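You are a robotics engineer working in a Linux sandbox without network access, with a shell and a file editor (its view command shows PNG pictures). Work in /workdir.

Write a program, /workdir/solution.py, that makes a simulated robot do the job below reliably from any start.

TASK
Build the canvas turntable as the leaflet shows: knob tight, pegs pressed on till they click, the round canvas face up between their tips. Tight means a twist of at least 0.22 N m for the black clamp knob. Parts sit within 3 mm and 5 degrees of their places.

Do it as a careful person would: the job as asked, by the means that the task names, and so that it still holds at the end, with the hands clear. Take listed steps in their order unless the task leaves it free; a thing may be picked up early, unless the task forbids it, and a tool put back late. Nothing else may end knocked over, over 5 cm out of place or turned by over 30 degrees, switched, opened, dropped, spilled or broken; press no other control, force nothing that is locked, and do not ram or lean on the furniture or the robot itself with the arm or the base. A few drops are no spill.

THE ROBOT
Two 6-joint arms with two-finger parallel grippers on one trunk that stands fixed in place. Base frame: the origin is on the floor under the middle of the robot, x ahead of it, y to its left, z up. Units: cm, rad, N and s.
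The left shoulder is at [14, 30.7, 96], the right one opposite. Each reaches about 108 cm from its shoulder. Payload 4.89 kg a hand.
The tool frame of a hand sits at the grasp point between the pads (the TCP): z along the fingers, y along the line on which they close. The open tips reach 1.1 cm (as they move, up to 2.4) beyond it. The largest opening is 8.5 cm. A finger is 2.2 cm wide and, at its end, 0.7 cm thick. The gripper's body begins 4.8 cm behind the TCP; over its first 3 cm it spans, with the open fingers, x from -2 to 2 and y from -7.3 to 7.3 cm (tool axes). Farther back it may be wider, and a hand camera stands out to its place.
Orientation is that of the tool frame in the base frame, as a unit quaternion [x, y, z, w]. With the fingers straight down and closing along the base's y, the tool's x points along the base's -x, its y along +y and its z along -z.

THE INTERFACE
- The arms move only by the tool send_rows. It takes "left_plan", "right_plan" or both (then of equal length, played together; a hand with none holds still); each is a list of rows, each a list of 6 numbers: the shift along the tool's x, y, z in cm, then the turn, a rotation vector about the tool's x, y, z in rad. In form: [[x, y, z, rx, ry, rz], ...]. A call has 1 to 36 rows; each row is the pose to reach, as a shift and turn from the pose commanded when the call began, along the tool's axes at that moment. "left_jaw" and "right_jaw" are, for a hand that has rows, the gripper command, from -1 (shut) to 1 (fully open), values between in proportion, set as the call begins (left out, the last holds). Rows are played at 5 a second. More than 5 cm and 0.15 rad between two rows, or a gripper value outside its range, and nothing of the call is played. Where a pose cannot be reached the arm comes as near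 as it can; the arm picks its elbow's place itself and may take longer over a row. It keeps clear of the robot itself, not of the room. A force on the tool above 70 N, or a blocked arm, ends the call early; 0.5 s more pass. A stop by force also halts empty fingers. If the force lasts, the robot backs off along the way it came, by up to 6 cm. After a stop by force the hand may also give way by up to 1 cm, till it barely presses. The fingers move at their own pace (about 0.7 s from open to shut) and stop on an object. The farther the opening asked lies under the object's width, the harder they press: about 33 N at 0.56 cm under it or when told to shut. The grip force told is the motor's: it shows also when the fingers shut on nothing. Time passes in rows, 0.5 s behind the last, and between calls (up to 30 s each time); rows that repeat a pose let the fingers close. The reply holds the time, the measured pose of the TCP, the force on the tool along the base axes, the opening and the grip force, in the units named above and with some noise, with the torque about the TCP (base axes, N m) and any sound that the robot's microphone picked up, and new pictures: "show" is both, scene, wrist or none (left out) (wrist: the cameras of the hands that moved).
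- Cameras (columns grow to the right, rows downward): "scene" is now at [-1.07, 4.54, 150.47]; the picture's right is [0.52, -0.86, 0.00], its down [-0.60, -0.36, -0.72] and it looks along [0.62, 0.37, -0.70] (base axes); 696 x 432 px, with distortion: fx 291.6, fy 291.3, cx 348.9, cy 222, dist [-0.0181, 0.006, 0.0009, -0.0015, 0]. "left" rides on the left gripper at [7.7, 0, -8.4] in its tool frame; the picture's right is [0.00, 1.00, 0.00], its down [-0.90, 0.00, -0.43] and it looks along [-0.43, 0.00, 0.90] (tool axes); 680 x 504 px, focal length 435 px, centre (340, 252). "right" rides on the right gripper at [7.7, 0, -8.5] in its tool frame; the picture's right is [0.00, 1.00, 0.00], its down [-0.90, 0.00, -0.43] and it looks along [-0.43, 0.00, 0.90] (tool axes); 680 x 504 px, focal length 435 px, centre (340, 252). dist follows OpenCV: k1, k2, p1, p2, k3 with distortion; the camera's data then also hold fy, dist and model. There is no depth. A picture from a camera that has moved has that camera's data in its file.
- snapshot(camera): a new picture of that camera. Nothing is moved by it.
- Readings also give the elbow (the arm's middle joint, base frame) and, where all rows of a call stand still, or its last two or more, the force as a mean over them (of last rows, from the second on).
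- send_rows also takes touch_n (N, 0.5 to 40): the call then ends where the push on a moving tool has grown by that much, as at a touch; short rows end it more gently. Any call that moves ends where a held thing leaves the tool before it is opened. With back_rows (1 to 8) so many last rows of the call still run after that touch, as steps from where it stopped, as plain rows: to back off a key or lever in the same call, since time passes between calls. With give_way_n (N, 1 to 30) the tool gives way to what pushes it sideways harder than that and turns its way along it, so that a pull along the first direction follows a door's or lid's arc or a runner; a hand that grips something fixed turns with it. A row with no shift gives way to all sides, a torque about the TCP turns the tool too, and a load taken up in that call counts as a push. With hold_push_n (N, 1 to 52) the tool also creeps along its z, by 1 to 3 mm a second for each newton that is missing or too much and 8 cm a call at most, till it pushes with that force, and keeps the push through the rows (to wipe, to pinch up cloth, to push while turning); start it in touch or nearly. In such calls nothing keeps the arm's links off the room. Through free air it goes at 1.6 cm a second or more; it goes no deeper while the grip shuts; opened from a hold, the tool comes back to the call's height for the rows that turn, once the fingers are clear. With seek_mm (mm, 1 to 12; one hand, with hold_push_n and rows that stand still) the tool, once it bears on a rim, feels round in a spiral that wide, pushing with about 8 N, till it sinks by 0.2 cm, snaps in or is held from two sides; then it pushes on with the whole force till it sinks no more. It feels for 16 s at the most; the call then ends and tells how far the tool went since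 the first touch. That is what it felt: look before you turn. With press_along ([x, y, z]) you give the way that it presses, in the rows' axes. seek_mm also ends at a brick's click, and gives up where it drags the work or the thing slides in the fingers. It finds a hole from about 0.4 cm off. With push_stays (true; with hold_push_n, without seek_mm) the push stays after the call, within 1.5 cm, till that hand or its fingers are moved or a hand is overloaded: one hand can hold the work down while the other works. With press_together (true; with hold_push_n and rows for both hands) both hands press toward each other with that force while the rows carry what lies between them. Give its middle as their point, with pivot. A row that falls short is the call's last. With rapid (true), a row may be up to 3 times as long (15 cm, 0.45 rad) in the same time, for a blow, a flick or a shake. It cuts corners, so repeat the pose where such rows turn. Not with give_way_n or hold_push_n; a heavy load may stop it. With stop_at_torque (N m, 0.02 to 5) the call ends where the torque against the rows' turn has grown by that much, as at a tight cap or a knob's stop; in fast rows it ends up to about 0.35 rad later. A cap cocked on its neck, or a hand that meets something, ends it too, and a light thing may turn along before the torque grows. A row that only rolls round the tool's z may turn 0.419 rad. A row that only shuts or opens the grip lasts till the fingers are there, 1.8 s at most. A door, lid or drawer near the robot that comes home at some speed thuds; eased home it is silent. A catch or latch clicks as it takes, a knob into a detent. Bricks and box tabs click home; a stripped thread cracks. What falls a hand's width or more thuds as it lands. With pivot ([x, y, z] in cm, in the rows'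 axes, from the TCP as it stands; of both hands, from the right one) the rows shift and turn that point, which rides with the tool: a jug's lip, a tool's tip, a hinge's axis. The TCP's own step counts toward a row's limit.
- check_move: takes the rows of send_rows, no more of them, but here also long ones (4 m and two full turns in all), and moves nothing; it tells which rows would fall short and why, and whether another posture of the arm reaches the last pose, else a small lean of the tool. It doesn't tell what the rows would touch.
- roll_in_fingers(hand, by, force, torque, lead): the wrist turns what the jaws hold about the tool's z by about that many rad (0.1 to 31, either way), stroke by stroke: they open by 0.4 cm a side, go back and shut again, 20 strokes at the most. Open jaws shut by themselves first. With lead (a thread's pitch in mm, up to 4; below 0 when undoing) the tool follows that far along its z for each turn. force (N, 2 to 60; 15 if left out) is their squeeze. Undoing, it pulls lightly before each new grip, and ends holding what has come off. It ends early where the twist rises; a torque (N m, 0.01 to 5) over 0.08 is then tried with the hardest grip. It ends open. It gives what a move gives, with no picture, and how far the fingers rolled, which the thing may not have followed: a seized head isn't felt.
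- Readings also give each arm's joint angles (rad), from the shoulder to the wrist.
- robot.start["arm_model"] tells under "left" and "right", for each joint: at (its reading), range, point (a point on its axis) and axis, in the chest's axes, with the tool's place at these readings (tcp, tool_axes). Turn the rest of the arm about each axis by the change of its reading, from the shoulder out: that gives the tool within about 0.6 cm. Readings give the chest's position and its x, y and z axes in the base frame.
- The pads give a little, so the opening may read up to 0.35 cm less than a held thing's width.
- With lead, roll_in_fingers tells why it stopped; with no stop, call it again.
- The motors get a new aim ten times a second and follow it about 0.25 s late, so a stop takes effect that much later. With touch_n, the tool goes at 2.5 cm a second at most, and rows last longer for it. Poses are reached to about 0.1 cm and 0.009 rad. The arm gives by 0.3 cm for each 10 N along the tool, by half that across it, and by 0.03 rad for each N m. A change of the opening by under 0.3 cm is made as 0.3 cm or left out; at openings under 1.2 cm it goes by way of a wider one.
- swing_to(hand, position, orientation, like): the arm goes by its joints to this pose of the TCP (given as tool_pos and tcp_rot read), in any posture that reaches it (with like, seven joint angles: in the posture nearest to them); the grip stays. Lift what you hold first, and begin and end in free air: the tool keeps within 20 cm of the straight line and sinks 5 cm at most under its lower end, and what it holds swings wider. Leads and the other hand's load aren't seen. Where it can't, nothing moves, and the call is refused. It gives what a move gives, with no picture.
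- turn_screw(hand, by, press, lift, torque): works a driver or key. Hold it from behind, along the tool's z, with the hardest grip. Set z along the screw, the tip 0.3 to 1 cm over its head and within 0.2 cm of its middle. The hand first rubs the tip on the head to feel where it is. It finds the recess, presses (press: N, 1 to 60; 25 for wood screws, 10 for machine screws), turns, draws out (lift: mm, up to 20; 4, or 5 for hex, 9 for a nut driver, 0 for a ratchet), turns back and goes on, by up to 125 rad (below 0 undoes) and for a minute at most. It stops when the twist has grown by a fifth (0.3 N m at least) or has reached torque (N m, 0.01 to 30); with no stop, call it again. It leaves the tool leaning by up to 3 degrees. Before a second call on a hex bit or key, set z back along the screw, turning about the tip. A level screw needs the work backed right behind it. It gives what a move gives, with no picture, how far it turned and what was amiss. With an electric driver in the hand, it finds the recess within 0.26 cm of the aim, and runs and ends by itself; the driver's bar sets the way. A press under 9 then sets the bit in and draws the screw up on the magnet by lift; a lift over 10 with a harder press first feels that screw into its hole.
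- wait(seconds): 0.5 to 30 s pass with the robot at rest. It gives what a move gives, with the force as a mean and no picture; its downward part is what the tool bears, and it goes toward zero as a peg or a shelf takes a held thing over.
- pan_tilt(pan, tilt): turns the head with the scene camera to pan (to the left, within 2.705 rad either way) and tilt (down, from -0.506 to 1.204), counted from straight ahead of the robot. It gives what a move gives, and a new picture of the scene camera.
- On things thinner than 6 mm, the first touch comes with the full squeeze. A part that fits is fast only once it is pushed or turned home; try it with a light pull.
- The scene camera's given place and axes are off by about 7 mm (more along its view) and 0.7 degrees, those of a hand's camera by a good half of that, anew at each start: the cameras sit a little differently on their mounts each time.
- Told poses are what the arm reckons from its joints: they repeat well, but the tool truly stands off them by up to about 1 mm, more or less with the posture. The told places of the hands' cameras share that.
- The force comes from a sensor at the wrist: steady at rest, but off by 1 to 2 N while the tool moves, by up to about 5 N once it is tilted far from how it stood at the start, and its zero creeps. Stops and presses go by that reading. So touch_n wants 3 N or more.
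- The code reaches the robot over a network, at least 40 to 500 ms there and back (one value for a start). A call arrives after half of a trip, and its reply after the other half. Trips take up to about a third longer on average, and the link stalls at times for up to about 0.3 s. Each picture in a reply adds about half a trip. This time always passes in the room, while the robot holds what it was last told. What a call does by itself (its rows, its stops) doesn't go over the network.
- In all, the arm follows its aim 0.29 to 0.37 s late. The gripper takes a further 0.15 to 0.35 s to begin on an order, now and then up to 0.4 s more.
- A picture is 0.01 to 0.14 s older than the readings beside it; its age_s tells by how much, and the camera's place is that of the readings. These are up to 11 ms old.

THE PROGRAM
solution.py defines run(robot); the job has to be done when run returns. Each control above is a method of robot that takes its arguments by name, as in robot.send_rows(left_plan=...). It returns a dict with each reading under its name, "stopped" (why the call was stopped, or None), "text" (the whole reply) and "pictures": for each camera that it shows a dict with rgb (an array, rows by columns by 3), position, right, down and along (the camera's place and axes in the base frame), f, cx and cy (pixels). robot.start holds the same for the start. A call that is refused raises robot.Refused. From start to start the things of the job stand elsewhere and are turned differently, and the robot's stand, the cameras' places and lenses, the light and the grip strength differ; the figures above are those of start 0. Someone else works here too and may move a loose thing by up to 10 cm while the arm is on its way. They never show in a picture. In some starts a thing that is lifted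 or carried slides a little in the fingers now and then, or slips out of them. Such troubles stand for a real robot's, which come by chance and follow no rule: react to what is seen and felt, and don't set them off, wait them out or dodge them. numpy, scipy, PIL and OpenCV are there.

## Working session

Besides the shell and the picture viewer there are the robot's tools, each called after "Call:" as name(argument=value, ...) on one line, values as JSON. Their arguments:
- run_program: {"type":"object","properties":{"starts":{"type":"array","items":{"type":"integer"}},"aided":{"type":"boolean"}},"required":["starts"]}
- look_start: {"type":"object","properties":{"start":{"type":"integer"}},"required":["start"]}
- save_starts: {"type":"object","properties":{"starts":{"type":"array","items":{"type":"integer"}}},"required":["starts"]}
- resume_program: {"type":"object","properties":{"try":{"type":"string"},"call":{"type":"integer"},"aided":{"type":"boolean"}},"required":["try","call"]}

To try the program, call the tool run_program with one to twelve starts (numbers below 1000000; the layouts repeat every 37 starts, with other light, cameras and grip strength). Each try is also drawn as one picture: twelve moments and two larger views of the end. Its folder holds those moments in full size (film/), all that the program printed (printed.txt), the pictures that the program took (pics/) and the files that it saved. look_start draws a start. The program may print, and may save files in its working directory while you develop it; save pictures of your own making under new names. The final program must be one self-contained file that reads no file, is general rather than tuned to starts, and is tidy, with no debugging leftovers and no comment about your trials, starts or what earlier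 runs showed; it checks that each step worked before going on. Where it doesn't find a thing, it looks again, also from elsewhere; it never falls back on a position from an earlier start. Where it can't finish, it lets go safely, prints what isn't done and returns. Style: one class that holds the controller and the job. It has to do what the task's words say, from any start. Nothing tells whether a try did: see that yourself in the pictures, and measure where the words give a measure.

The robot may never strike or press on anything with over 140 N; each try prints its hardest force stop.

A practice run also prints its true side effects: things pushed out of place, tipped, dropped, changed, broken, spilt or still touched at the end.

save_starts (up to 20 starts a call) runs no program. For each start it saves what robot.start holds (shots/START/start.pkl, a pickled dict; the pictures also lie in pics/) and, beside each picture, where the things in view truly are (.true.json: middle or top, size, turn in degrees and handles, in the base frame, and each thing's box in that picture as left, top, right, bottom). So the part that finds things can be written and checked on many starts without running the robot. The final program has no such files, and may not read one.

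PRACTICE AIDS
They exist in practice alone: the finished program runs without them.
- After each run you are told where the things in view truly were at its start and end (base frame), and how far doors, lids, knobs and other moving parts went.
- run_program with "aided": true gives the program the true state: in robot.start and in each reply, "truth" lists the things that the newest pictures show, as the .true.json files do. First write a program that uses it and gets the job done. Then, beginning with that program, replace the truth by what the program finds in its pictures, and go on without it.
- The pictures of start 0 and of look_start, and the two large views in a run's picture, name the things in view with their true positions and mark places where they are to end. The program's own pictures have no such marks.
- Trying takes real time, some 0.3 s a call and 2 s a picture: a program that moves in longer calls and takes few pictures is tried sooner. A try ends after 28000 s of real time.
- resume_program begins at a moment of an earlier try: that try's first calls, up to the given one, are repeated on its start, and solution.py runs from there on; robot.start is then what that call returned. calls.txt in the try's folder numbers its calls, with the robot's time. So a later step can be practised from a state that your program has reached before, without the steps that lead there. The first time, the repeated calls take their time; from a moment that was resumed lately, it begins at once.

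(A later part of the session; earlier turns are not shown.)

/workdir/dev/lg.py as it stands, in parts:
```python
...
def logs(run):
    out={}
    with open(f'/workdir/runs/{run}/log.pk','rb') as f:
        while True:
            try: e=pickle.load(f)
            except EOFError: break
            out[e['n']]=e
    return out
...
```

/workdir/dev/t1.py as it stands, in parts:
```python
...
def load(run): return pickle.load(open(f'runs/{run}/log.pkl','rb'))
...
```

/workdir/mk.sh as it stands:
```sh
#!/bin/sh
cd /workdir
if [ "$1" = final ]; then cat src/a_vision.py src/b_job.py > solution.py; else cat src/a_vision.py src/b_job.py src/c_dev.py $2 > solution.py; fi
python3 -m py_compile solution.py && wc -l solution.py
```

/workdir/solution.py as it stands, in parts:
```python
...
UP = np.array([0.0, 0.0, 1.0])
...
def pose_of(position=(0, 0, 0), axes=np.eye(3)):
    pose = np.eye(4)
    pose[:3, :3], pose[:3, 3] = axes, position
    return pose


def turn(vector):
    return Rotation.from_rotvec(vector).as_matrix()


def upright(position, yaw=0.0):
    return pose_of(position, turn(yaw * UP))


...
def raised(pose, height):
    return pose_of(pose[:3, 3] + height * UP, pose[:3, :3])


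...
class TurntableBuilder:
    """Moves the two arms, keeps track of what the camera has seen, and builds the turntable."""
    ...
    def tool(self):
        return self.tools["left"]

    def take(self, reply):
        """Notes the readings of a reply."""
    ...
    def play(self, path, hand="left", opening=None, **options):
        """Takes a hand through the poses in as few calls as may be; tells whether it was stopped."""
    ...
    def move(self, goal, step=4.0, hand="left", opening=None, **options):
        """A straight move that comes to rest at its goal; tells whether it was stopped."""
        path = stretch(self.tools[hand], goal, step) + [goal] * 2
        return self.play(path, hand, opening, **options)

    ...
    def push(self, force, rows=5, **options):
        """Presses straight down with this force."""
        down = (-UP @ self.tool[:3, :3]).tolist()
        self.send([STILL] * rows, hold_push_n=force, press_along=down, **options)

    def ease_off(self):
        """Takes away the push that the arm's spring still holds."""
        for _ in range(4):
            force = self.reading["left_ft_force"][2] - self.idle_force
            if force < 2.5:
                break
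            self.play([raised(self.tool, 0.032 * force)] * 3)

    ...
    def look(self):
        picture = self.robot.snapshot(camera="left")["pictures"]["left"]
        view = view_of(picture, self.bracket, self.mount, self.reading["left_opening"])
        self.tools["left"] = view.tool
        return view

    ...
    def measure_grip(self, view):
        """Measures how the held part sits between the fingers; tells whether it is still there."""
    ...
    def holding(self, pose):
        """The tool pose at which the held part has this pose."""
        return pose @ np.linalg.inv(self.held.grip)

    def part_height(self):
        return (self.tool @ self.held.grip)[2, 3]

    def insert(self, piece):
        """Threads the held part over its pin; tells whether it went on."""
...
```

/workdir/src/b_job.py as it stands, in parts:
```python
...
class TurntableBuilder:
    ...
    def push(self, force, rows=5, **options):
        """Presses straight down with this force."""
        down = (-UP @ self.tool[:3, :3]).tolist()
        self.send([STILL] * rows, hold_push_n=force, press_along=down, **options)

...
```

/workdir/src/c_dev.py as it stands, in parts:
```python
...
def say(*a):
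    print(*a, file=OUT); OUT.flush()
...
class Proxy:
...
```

```bash
cd /workdir && grep -h "seek_mm" runs/014_start51/trace.txt | head -3 | cut -c130-400; for s in 51 44; do echo == $s; grep "^#.*insert\|insert ((bearing" runs/014_start$s/trace.txt | grep -v "LOOK\|travel\|move<" | sed -n '2,42p' | sed 's/<insert<add//; s/hold_push_n/p/; s/the left tool went since the first touch//; s/stopped in row//; s/(left hand)//; s/j7 [-0-9.]*//' | cut -c1-150; done
```

```text
e left tool went since the first touch: [-0.13, 0.1, -0.12] stopped in row 5 (left hand): it sank and bears again, or is held from two sides; the commanded pose is now th
e left tool went since the first touch: [-0.01, -0.1, -0.06] stopped in row 5 (left hand): it sank and bears again, or is held from two sides; the commanded pose is now th
he left tool went since the first touch: [-0.02, -0.02, -0.29]
== 51
#49 t113.3 insert<add n24 {'touch_n': 4} l[61.85, 45.46, 82.65] F[-0.1, -0.5, 0.4] Mz0.02 w3.17   10 : the force on the tool changed by as much as was
#50 t115.3 push n5 {'p': 5} l[61.86, 45.46, 82.64] F[-1.2, -0.9, 4.8] Mz0.02 w3.17 
#51 t117.3 push n5 {'p': 10} l[61.92, 45.48, 82.52] F[-1.2, -0.2, 7.6] Mz0.02 w3.17 
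#52 t123.4 push n5 {'p': 10, 'seek_mm': 2} l[61.77, 45.56, 82.39] F[1.0, -0.6, 0.7] Mz0.0 w3.13  : [-0.13, 0.1, -0.12]  5 : it sank and bears again, o
#53 t129.5 push n5 {'p': 10, 'seek_mm': 4} l[61.77, 45.48, 82.33] F[0.2, 0.4, 0.2] Mz0.02 w3.13  : [-0.01, -0.1, -0.06]  5 : it sank and bears again, 
    insert ((bearing 3.40 0.00 0.00)) -> False sup [0.82 0.89 0.79 0.81] 79.84
#59 t142.2 insert<add n24 {'touch_n': 4} l[61.85, 45.5, 82.66] F[-0.2, -0.3, 0.6] Mz0.01 w3.13   13 : the force on the tool changed by as much as was 
#60 t144.1 push n5 {'p': 5} l[61.85, 45.5, 82.66] F[-2.1, -0.7, 5.1] Mz0.02 w3.13 
#61 t146.2 push n5 {'p': 10} l[61.88, 45.48, 82.47] F[0.4, 0.3, 6.9] Mz0.02 w3.13 
#62 t163.4 push n5 {'p': 10, 'seek_mm': 2} l[61.83, 45.45, 82.16] F[5.1, -3.0, 5.3] Mz-0.06 w3.1  : [-0.02, -0.02, -0.29]
#63 t174.9 push n5 {'p': 10, 'seek_mm': 4} l[61.86, 45.5, 82.09] F[0.4, -1.0, 0.1] Mz-0.01 w3.1  : [0.02, 0.05, -0.07]  5 : it sank and bears again, o
    insert ((bearing 3.40 0.00 0.00)) -> False sup [0.83 0.88 0.76 0.81] 79.6
#69 t187.8 insert<add n24 {'touch_n': 4} l[61.69, 45.44, 82.61] F[0.4, -0.1, 0.7] Mz0.01 w3.1   13 : the force on the tool changed by as much as was a
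#70 t189.8 push n5 {'p': 5} l[61.69, 45.44, 82.61] F[-1.1, -0.2, 5.2] Mz0.01 w3.1 
#71 t191.7 push n5 {'p': 10} l[61.76, 45.44, 82.42] F[-0.6, -0.6, 7.0] Mz0.01 w3.1 
#72 t208.8 push n5 {'p': 10, 'seek_mm': 2} l[61.76, 45.44, 82.16] F[-1.5, 3.4, 6.6] Mz-0.06 w3.1  : [0.01, -0.01, -0.25]
#73 t214.7 push n5 {'p': 10, 'seek_mm': 4} l[61.73, 45.45, 82.13] F[-0.6, 0.0, 0.6] Mz-0.02 w3.1  : [-0.03, 0.01, -0.03]  5 : it sank and bears again,
    insert ((bearing 3.40 0.00 0.00)) -> False sup [0.83 0.89 0.75 0.82] 79.64
#79 t227.3 insert<add n24 {'touch_n': 4} l[61.54, 45.41, 82.62] F[0.0, 0.2, 0.0] Mz0.01 w3.1   13 : the force on the tool changed by as much as was as
#80 t229.3 push n5 {'p': 5} l[61.54, 45.41, 82.62] F[-1.6, -0.4, 5.1] Mz0.01 w3.1 
#81 t231.2 push n5 {'p': 10} l[61.61, 45.42, 82.41] F[-1.3, -0.3, 6.9] Mz0.0 w3.1 
#82 t248.4 push n5 {'p': 10, 'seek_mm': 2} l[61.58, 45.39, 82.19] F[7.2, -0.6, 5.4] Mz0.05 w3.1  : [-0.03, -0.04, -0.25]
#83 t265.7 push n5 {'p': 10, 'seek_mm': 4} l[61.26, 45.53, 82.04] F[-11.9, -2.1, 11.6] Mz0.01 w3.1  : [-0.29, 0.14, -0.14]
#84 t267.3 ease_off n3  l[61.27, 45.53, 82.04] F[-8.0, -0.2, 2.1] Mz-0.01 w3.1 
#85 t268.8 ease_off n3  l[61.27, 45.53, 82.04] F[-7.3, 0.4, -0.4] Mz0.0 w3.1 
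    insert ((bearing 3.40 0.00 0.00)) -> False sup [0.83 0.88 0.75 0.82] 79.55
#103 t305.3 insert<add n24 {'touch_n': 4} l[61.36, 45.57, 82.71] F[0.2, -0.5, 0.2] Mz-0.01 w3.1   11 : the force on the tool changed by as much as was
#104 t307.2 push n5 {'p': 5} l[61.36, 45.57, 82.7] F[-1.2, -0.4, 4.6] Mz0.0 w3.1 
#105 t309.2 push n5 {'p': 10} l[61.41, 45.59, 82.52] F[-1.0, -0.6, 7.8] Mz-0.01 w3.1 
#106 t322.4 push n5 {'p': 10, 'seek_mm': 2} l[61.36, 45.46, 82.35] F[0.1, 0.9, 0.3] Mz0.11 w3.1  : [-0.07, -0.11, -0.2]  5 : it sank and bears again, 
#107 t328.3 push n5 {'p': 10, 'seek_mm': 4} l[61.33, 45.46, 82.33] F[0.5, 0.4, -0.5] Mz-0.03 w3.1  : [-0.03, 0.0, -0.02]  5 : it sank and bears again,
    insert ((bearing 3.40 0.00 0.00)) -> False sup [0.83 0.89 0.8  0.83] 79.8
#113 t340.7 insert<add n24 {'touch_n': 4} l[61.27, 45.5, 82.71] F[0.1, -0.1, 0.4] Mz0.01 w3.1   10 : the force on the tool changed by as much as was a
#114 t342.6 push n5 {'p': 5} l[61.27, 45.5, 82.71] F[-1.4, -0.1, 5.1] Mz0.02 w3.1 
#115 t344.5 push n5 {'p': 10} l[61.35, 45.49, 82.5] F[-1.1, -0.3, 8.3] Mz0.0 w3.1 
#116 t358.2 push n5 {'p': 10, 'seek_mm': 2} l[61.27, 45.59, 82.28] F[0.0, -0.4, 0.8] Mz-0.12 w3.1  : [-0.07, 0.07, -0.22]  5 : it sank and bears again
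#117 t363.8 push n5 {'p': 10, 'seek_mm': 4} l[61.21, 45.5, 82.28] F[0.9, 0.9, 0.2] Mz0.01 w3.1  : [-0.05, -0.08, -0.02]  5 : it sank and bears again, 
    insert ((bearing 3.40 0.00 0.00)) -> False sup [0.83 0.89 0.81 0.83] 79.75
#123 t376.5 insert<add n24 {'touch_n': 4} l[61.12, 45.46, 82.73] F[0.6, 0.3, 0.1] Mz0.0 w3.1   12 : the force on the tool changed by as much as was as
#124 t378.5 push n5 {'p': 5} l[61.13, 45.46, 82.72] F[-0.4, 0.1, 5.2] Mz-0.01 w3.1 
#125 t380.4 push n5 {'p': 10} l[61.16, 45.49, 82.53] F[-1.0, 0.2, 7.6] Mz0.0 w3.1 
== 44
#34 t79.9 push n5 {'p': 5} l[64.34, 55.0, 81.98] F[2.0, 1.8, 2.0] Mz0.0 w3.51 
#35 t81.7 push n5 {'p': 10} l[64.29, 54.99, 81.21] F[2.8, 1.6, 2.6] Mz0.0 w3.51 
#36 t83.1 ease_off n3  l[64.29, 54.99, 81.2] F[2.8, 2.5, 1.2] Mz0.0 w3.51 
#52 t110.8 insert<add n24 {'touch_n': 4} l[64.48, 55.03, 82.75] F[0.0, 0.2, 0.3] Mz0.01 w3.08   12 : the force on the tool changed by as much as was a
#53 t112.6 push n5 {'p': 5} l[64.48, 55.03, 82.75] F[-0.8, -0.3, 5.1] Mz0.01 w3.08 
#54 t114.4 push n5 {'p': 10} l[64.52, 55.07, 82.57] F[-2.0, -0.7, 8.6] Mz0.02 w3.08 
#55 t127.7 push n5 {'p': 10, 'seek_mm': 2} l[64.4, 54.99, 82.38] F[0.6, 0.0, 0.8] Mz0.09 w3.08  : [-0.11, -0.06, -0.19]  5 : it sank and bears again, 
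#56 t133.8 push n5 {'p': 10, 'seek_mm': 4} l[64.39, 55.06, 82.34] F[0.8, -0.4, 1.2] Mz0.02 w3.08  : [-0.01, 0.06, -0.04]  5 : it sank and bears again,
    insert ((bearing 3.40 0.00 0.00)) -> False sup [0.78 0.86 0.75 0.77] 79.77
#62 t145.5 insert<add n24 {'touch_n': 4} l[64.4, 54.97, 82.73] F[0.4, -0.1, 0.5] Mz0.01 w3.08   12 : the force on the tool changed by as much as was a
#63 t147.3 push n5 {'p': 5} l[64.4, 54.97, 82.73] F[-1.0, -0.3, 5.1] Mz0.0 w3.08 
#64 t149.1 push n5 {'p': 10} l[64.41, 54.98, 82.68] F[-2.0, -1.0, 9.3] Mz0.01 w3.08 
#65 t157.2 push n5 {'p': 10, 'seek_mm': 2} l[64.3, 54.97, 82.11] F[-0.5, -0.3, 2.1] Mz0.07 w3.08  : [-0.11, -0.03, -0.59]  5 : it sank and bears again
#66 t162.8 push n5 {'p': 10, 'seek_mm': 4} l[64.23, 54.92, 82.08] F[0.2, 0.5, 0.7] Mz-0.06 w3.08  : [-0.08, -0.04, -0.03]  5 : it sank and bears again
    insert ((bearing 3.40 0.00 0.00)) -> False sup [0.78 0.85 0.75 0.77] 79.51
#72 t174.3 insert<add n24 {'touch_n': 4} l[64.27, 54.97, 82.6] F[-0.2, -0.3, 1.0] Mz-0.01 w3.08   10 : the force on the tool changed by as much as was
#73 t176.1 push n5 {'p': 5} l[64.27, 54.97, 82.6] F[-0.5, -0.2, 3.4] Mz-0.01 w3.08 
#74 t177.9 push n5 {'p': 10} l[64.27, 54.97, 82.56] F[-1.6, -1.0, 8.7] Mz-0.01 w3.08 
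#75 t186.2 push n5 {'p': 10, 'seek_mm': 2} l[64.15, 54.98, 82.38] F[1.3, -1.1, 1.2] Mz-0.01 w3.08  : [-0.12, 0.03, -0.19]  5 : it sank and bears again
#76 t192.3 push n5 {'p': 10, 'seek_mm': 4} l[64.12, 54.93, 82.34] F[0.8, 0.1, 1.1] Mz0.02 w3.08  : [-0.02, -0.05, -0.04]  5 : it sank and bears again,
    insert ((bearing 3.40 0.00 0.00)) -> False sup [0.79 0.86 0.77 0.77] 79.92
#82 t204.0 insert<add n24 {'touch_n': 4} l[64.23, 54.94, 82.62] F[0.4, 0.0, -0.2] Mz-0.01 w3.08   11 : the force on the tool changed by as much as was
#83 t205.8 push n5 {'p': 5} l[64.23, 54.94, 82.61] F[-1.3, -0.6, 4.9] Mz-0.03 w3.08 
#84 t207.6 push n5 {'p': 10} l[64.25, 54.96, 82.55] F[-2.0, -0.9, 8.7] Mz0.0 w3.08 
#85 t222.1 push n5 {'p': 10, 'seek_mm': 2} l[64.15, 55.0, 82.21] F[-0.5, -0.7, 1.2] Mz-0.11 w3.08  : [-0.1, 0.06, -0.33]  5 : it sank and bears again,
#86 t227.6 push n5 {'p': 10, 'seek_mm': 4} l[64.11, 54.96, 82.19] F[0.2, -0.1, 1.3] Mz-0.02 w3.08  : [-0.04, -0.04, -0.02]  5 : it sank and bears agai
    insert ((bearing 3.40 0.00 0.00)) -> False sup [0.78 0.85 0.77 0.77] 79.77
#104 t262.0 insert<add n24 {'touch_n': 4} l[64.1, 54.92, 82.69] F[0.4, -0.1, 0.4] Mz0.02 w3.08   12 : the force on the tool changed by as much as was 
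#105 t263.8 push n5 {'p': 5} l[64.1, 54.92, 82.69] F[-0.8, -0.2, 5.3] Mz0.02 w3.08 
#106 t265.6 push n5 {'p': 10} l[64.14, 54.92, 82.56] F[-0.8, -0.5, 7.7] Mz0.03 w3.08 
#107 t279.4 push n5 {'p': 10, 'seek_mm': 2} l[64.06, 54.87, 82.31] F[-0.5, -0.5, 0.5] Mz-0.08 w3.08  : [-0.07, -0.07, -0.26]  5 : it sank and bears ag
#108 t284.9 push n5 {'p': 10, 'seek_mm': 4} l[64.03, 54.86, 82.29] F[1.0, 0.6, 1.2] Mz0.01 w3.08  : [-0.03, -0.01, -0.02]  5 : it sank and bears again
    insert ((bearing 3.40 0.00 0.00)) -> False sup [0.78 0.86 0.76 0.77] 79.8
#114 t296.6 insert<add n24 {'touch_n': 4} l[64.01, 54.85, 82.7] F[0.0, 0.0, 0.5] Mz0.04 w3.08   11 : the force on the tool changed by as much as was a
#115 t298.4 push n5 {'p': 5} l[64.01, 54.85, 82.7] F[-1.0, -0.3, 4.8] Mz0.03 w3.08 
#116 t300.2 push n5 {'p': 10} l[64.01, 54.85, 82.69] F[-2.3, -0.6, 9.3] Mz0.03 w3.08 
#117 t306.1 push n5 {'p': 10, 'seek_mm': 2} l[63.92, 54.79, 82.45] F[-0.5, -0.1, 1.0] Mz0.0 w3.08  : [-0.06, -0.06, -0.22]  5 : it sank and bears agai
#118 t312.8 push n5 {'p': 10, 'seek_mm': 4} l[63.86, 54.86, 82.4] F[1.5, 0.6, 1.2] Mz-0.01 w3.08  : [-0.06, 0.09, -0.05]  5 : it sank and bears again,
    insert ((bearing 3.40 0.00 0.00)) -> False sup [0.78 0.85 0.75 0.76] 79.9
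#124 t324.7 insert<add n24 {'touch_n': 4} l[63.92, 54.88, 82.69] F[0.1, -0.2, 1.0] Mz-0.01 w3.08   12 : the force on the tool changed by as much as wa
#125 t326.5 push n5 {'p': 5} l[63.92, 54.88, 82.69] F[-0.9, -0.4, 5.6] Mz0.02 w3.08 
```

```bash
cd /workdir && cat runs/014_start51/calls.txt | sed -n 50,56p; ls runs/014_start51 | head -20; cat runs/014_start51/printed.txt | head
```

```text
50 115.3 s send_rows
51 117.3 s send_rows
52 123.4 s send_rows
53 129.5 s send_rows
54 131.4 s send_rows
55 133.4 s send_rows
56 133.7 s snapshot
calls.txt
film
film.png
log.pk
pics
printed.txt
solution.py
state142.pkl
state195.pkl
state249.pkl
state303.pkl
state36.pkl
state90.pkl
trace.txt
washer@36 bearing FAILED@90 bearing FAILED@142 bearing FAILED@195 bearing FAILED@249 bearing FAILED@303 Stopped: the bearing won't go into its place. Not done: bearing, platter, arm, arm, arm, arm, ring, knob, peg, peg, peg, peg, canvas.
```

```bash
cd /workdir && cat > dev/mkres.py <<'EOF'
"""usage: mkres.py RUN N body.py  -> builds solution.py that resumes with the builder state of look N (or stateN.pkl)"""
import sys, pickle, base64, os, subprocess
sys.path.insert(0,'/workdir/dev')
run,n,body=sys.argv[1],int(sys.argv[2]),sys.argv[3]
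f=f'/workdir/runs/{run}/state{n}.pkl'
if os.path.exists(f): st=pickle.load(open(f,'rb'))
else:
    from lg import logs
    st=logs(run)[n]['state']
open('/tmp/extra.py','w').write(f'''
BLOB={base64.b64encode(pickle.dumps(st))!r}
{open(body).read()}
def run(robot):
    import base64
    try:
        p=Proxy(robot); p.n={n}
        b=TurntableBuilder.__new__(TurntableBuilder); b.__dict__.update(DEFAULTS); b.__dict__.update(pickle.loads(base64.b64decode(BLOB))); b.robot=p; STATE['b']=b
        b.take(p.wait(seconds=0.5)); body(b)
    except BaseException: say(traceback.format_exc()); print(traceback.format_exc()[-600:])
''')
subprocess.run(['./mk.sh','dev','/tmp/extra.py'],cwd='/workdir')
EOF
echo "DEFAULTS = {}" >> src/c_dev.py
cat > /tmp/b1.py <<'EOF'
def rd(b,tag):
    r=b.reading; t=b.tool
    print(f"{tag:12s} z{b.part_height():.2f} xy{t[:2,3]} tilt{np.degrees(t[:2,2]).round(2)} F{r['left_ft_force']} M{r['left_moment']} {str(r['stopped'])[:25]}")
def body(b):
    b.measure_grip(b.look()); home=b.tool.copy()
    seat=upright(np.r_[b.stand[:2,3],77.4]); rd(b,'hover')
    def go(tx,ty):
        b.move(b.holding(pose_of(seat[:3,3]+3.5*UP,turn(np.radians([tx,ty,0]))@(home@b.held.grip)[:3,:3])),1.0)
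        now=b.tool@b.held.grip
        above=pose_of(b.tool[:3,3]+np.r_[seat[:2,3]-now[:2,3],80.4-now[2,3]],b.tool[:3,:3])
        b.play([raised(above,-d) for d in np.arange(-0.35,1.3,0.08)],touch_n=4); rd(b,f'touch {tx} {ty}')
    def up():
        b.ease_off(); b.play([raised(b.tool,0.2)]*3); rd(b,' pull')
        b.move(raised(b.tool,81-b.part_height()),0.5)
    for tx,ty in ((0,0),(1.2,0),(-1.2,0),(0,1.2),(0,-1.2)):
        go(tx,ty)
        if b.part_height()>79.4:
            b.push(10,rows=10); rd(b,' push10')
        up()
    go(0,0)
    for f in (10,14,18,22,26,30,35):
        if b.part_height()<79: break
        b.push(f,rows=8); rd(b,f' push{f}')
    b.push(10,rows=10); rd(b,' end'); b.ease_off(); rd(b,' eased')
EOF
python3 dev/mkres.py 014_start51 48 /tmp/b1.py
```

```text
1304 solution.py
```

Call:
resume_program(try="014_start51", call=48, aided=true)

```text
start 51: the program ran to its end; ended at 207 s after 47 calls; force stops 0; side effects: tt bearing is still touched; picture: runs/015_start51/film.png
truly, at the start (base frame, cm): turntable foot middle [61.7, 45.5, 77.2], turned -40.0 degrees; bronze thrust washer middle [43.5, 80.3, 75.9], turned -47.0 degrees; ball bearing middle [73.5, 34.6, 75.4], turned -49.0 degrees; aluminium platter middle [52.7, 72.1, 78.7], turned -27.0 degrees; purple turntable arm middle [32.7, 69.2, 76.6], turned 43.0 degrees; purple turntable arm middle [36.4, 65.3, 76.6], turned -137.0 degrees; purple turntable arm middle [40.1, 61.3, 76.6], turned -137.0 degrees; purple turntable arm middle [43.8, 57.4, 76.6], turned 43.0 degrees; yellow clamp ring middle [78.6, 28.7, 75.5], turned -49.0 degrees; round blank canvas middle [89.3, 36.2, 79.7], turned -49.0 degrees; black clamp knob middle [84.3, 22.0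, 75.8], turned -49.0 degrees; orange canvas peg middle [68.4, 29.0, 77.2], turned -49.0 degrees; orange canvas peg middle [71.9, 24.9, 77.2], turned -49.0 degrees; orange canvas peg middle [75.4, 20.8, 77.2], turned -49.0 degrees; orange canvas peg middle [78.9, 16.7, 77.2], turned -49.0 degrees; arm board middle [44.4, 69.1, 75.4], turned -47.0 degrees
truly, at the end (base frame, cm): turntable foot middle [61.7, 45.5, 77.2], turned -40.0 degrees; bronze thrust washer middle [61.7, 45.5, 77.2], turned -150.0 degrees; ball bearing middle [61.7, 45.5, 80.3], turned -44.0 degrees; purple turntable arm middle [32.7, 69.2, 76.6], turned 43.0 degrees; yellow clamp ring middle [78.6, 28.7, 75.5], turned -49.0 degrees; round blank canvas middle [89.3, 36.2, 79.7], turned -49.0 degrees; black clamp knob middle [84.3, 22.0, 75.8], turned -49.0 degrees; orange canvas peg middle [68.4, 29.0, 77.2], turned -49.0 degrees; orange canvas peg middle [71.9, 24.9, 77.2], turned -49.0 degrees; orange canvas peg middle [75.4, 20.8, 77.2], turned -49.0 degrees; orange canvas peg middle [78.9, 16.7, 77.2], turned -49.0 degrees; canvas board middle [83.6, 31.3, 76.4], turned -49.0 degrees; arm board middle [44.4, 69.1, 75.4], turned -47.0 degrees; turntable leaflet middle [89.1, 68.6, 87.3], turned -46.0 degrees
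hover        z80.98 xy[61.83 45.58] tilt[0.06 0.24] F[0.0, 0.2, -0.4] M[-0.01, 0.0, 0.0] None
touch 0 0    z80.19 xy[61.82 45.5 ] tilt[0.   0.23] F[0.1, 0.2, -0.4] M[-0.02, -0.01, 0.02] stopped in row 12 (left h
 push10      z79.98 xy[61.87 45.52] tilt[0.12 0.34] F[-2.6, -0.5, 9.1] M[0.01, 0.02, 0.03] None
 pull        z79.98 xy[61.87 45.52] tilt[0.   0.23] F[0.2, -0.1, -5.9] M[0.02, -0.02, 0.02] None
touch 1.2 0  z80.18 xy[61.8  45.46] tilt[0.35 1.26] F[0.7, 0.0, 0.4] M[0.01, 0.06, 0.02] stopped in row 10 (left h
 push10      z79.99 xy[61.84 45.48] tilt[0.35 1.26] F[-2.4, -0.3, 8.7] M[-0.02, 0.04, 0.05] None
 pull        z79.99 xy[61.84 45.48] tilt[0.35 1.26] F[0.4, -0.2, -5.9] M[0.01, -0.01, 0.04] None
touch -1.2 0 z80.17 xy[61.78 45.57] tilt[ 0.34 -1.03] F[0.2, -0.3, 0.1] M[0.03, -0.02, 0.01] stopped in row 12 (left h
 push10      z80.00 xy[61.81 45.57] tilt[ 0.57 -0.92] F[2.1, -1.0, 9.2] M[0.04, -0.07, 0.04] None
 pull        z80.00 xy[61.81 45.57] tilt[ 0.46 -0.8 ] F[5.5, 0.0, -5.3] M[0.0, -0.17, 0.05] None
touch 0 1.2  z80.18 xy[61.86 45.56] tilt[-1.03  0.23] F[0.5, 0.2, -0.5] M[-0.09, -0.05, 0.02] stopped in row 11 (left h
 push10      z79.97 xy[61.92 45.55] tilt[-1.03  0.23] F[-1.9, -0.3, 9.6] M[-0.08, 0.11, 0.03] None
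 pull        z79.97 xy[61.92 45.55] tilt[-1.15  0.23] F[0.7, 0.4, -5.2] M[-0.06, 0.02, 0.02] None
touch 0 -1.2 z80.18 xy[61.72 45.55] tilt[1.37 0.23] F[0.8, -0.5, -0.5] M[0.01, -0.01, 0.0] stopped in row 11 (left h
 push10      z79.96 xy[61.76 45.55] tilt[1.49 0.34] F[0.2, 1.3, 9.5] M[0.03, 0.0, 0.04] None
 pull        z79.96 xy[61.76 45.55] tilt[1.49 0.34] F[3.4, 2.0, -5.1] M[0.08, -0.16, 0.03] None
touch 0 0    z80.17 xy[61.82 45.56] tilt[0.   0.23] F[0.3, -0.2, -1.0] M[-0.01, -0.06, 0.02] stopped in row 11 (left h
 push10      z79.98 xy[61.86 45.53] tilt[0.   0.23] F[-3.6, -0.9, 9.1] M[0.0, -0.08, 0.01] None
 push14      z79.98 xy[61.86 45.53] tilt[0.   0.34] F[-4.4, -1.5, 14.1] M[0.05, 0.0, 0.02] None
 push18      z79.77 xy[61.87 45.53] tilt[0.34 0.23] F[0.2, -1.3, 15.7] M[0.05, -0.02, 0.01] None
 push22      z79.55 xy[61.87 45.53] tilt[0.34 0.23] F[-1.2, -1.5, 20.9] M[-0.01, -0.02, 0.08] None
 push26      z78.94 xy[61.91 45.55] tilt[0.34 0.23] F[-1.0, -1.8, 21.3] M[0.03, 0.02, 0.08] None
 end         z78.94 xy[61.91 45.55] tilt[0.34 0.23] F[1.7, -1.0, 8.5] M[0.04, -0.12, 0.03] None
 eased       z78.94 xy[61.91 45.55] tilt[0.23 0.23] F[4.4, -0.8, -0.8] M[0.09, -0.11, 0.03] None
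```

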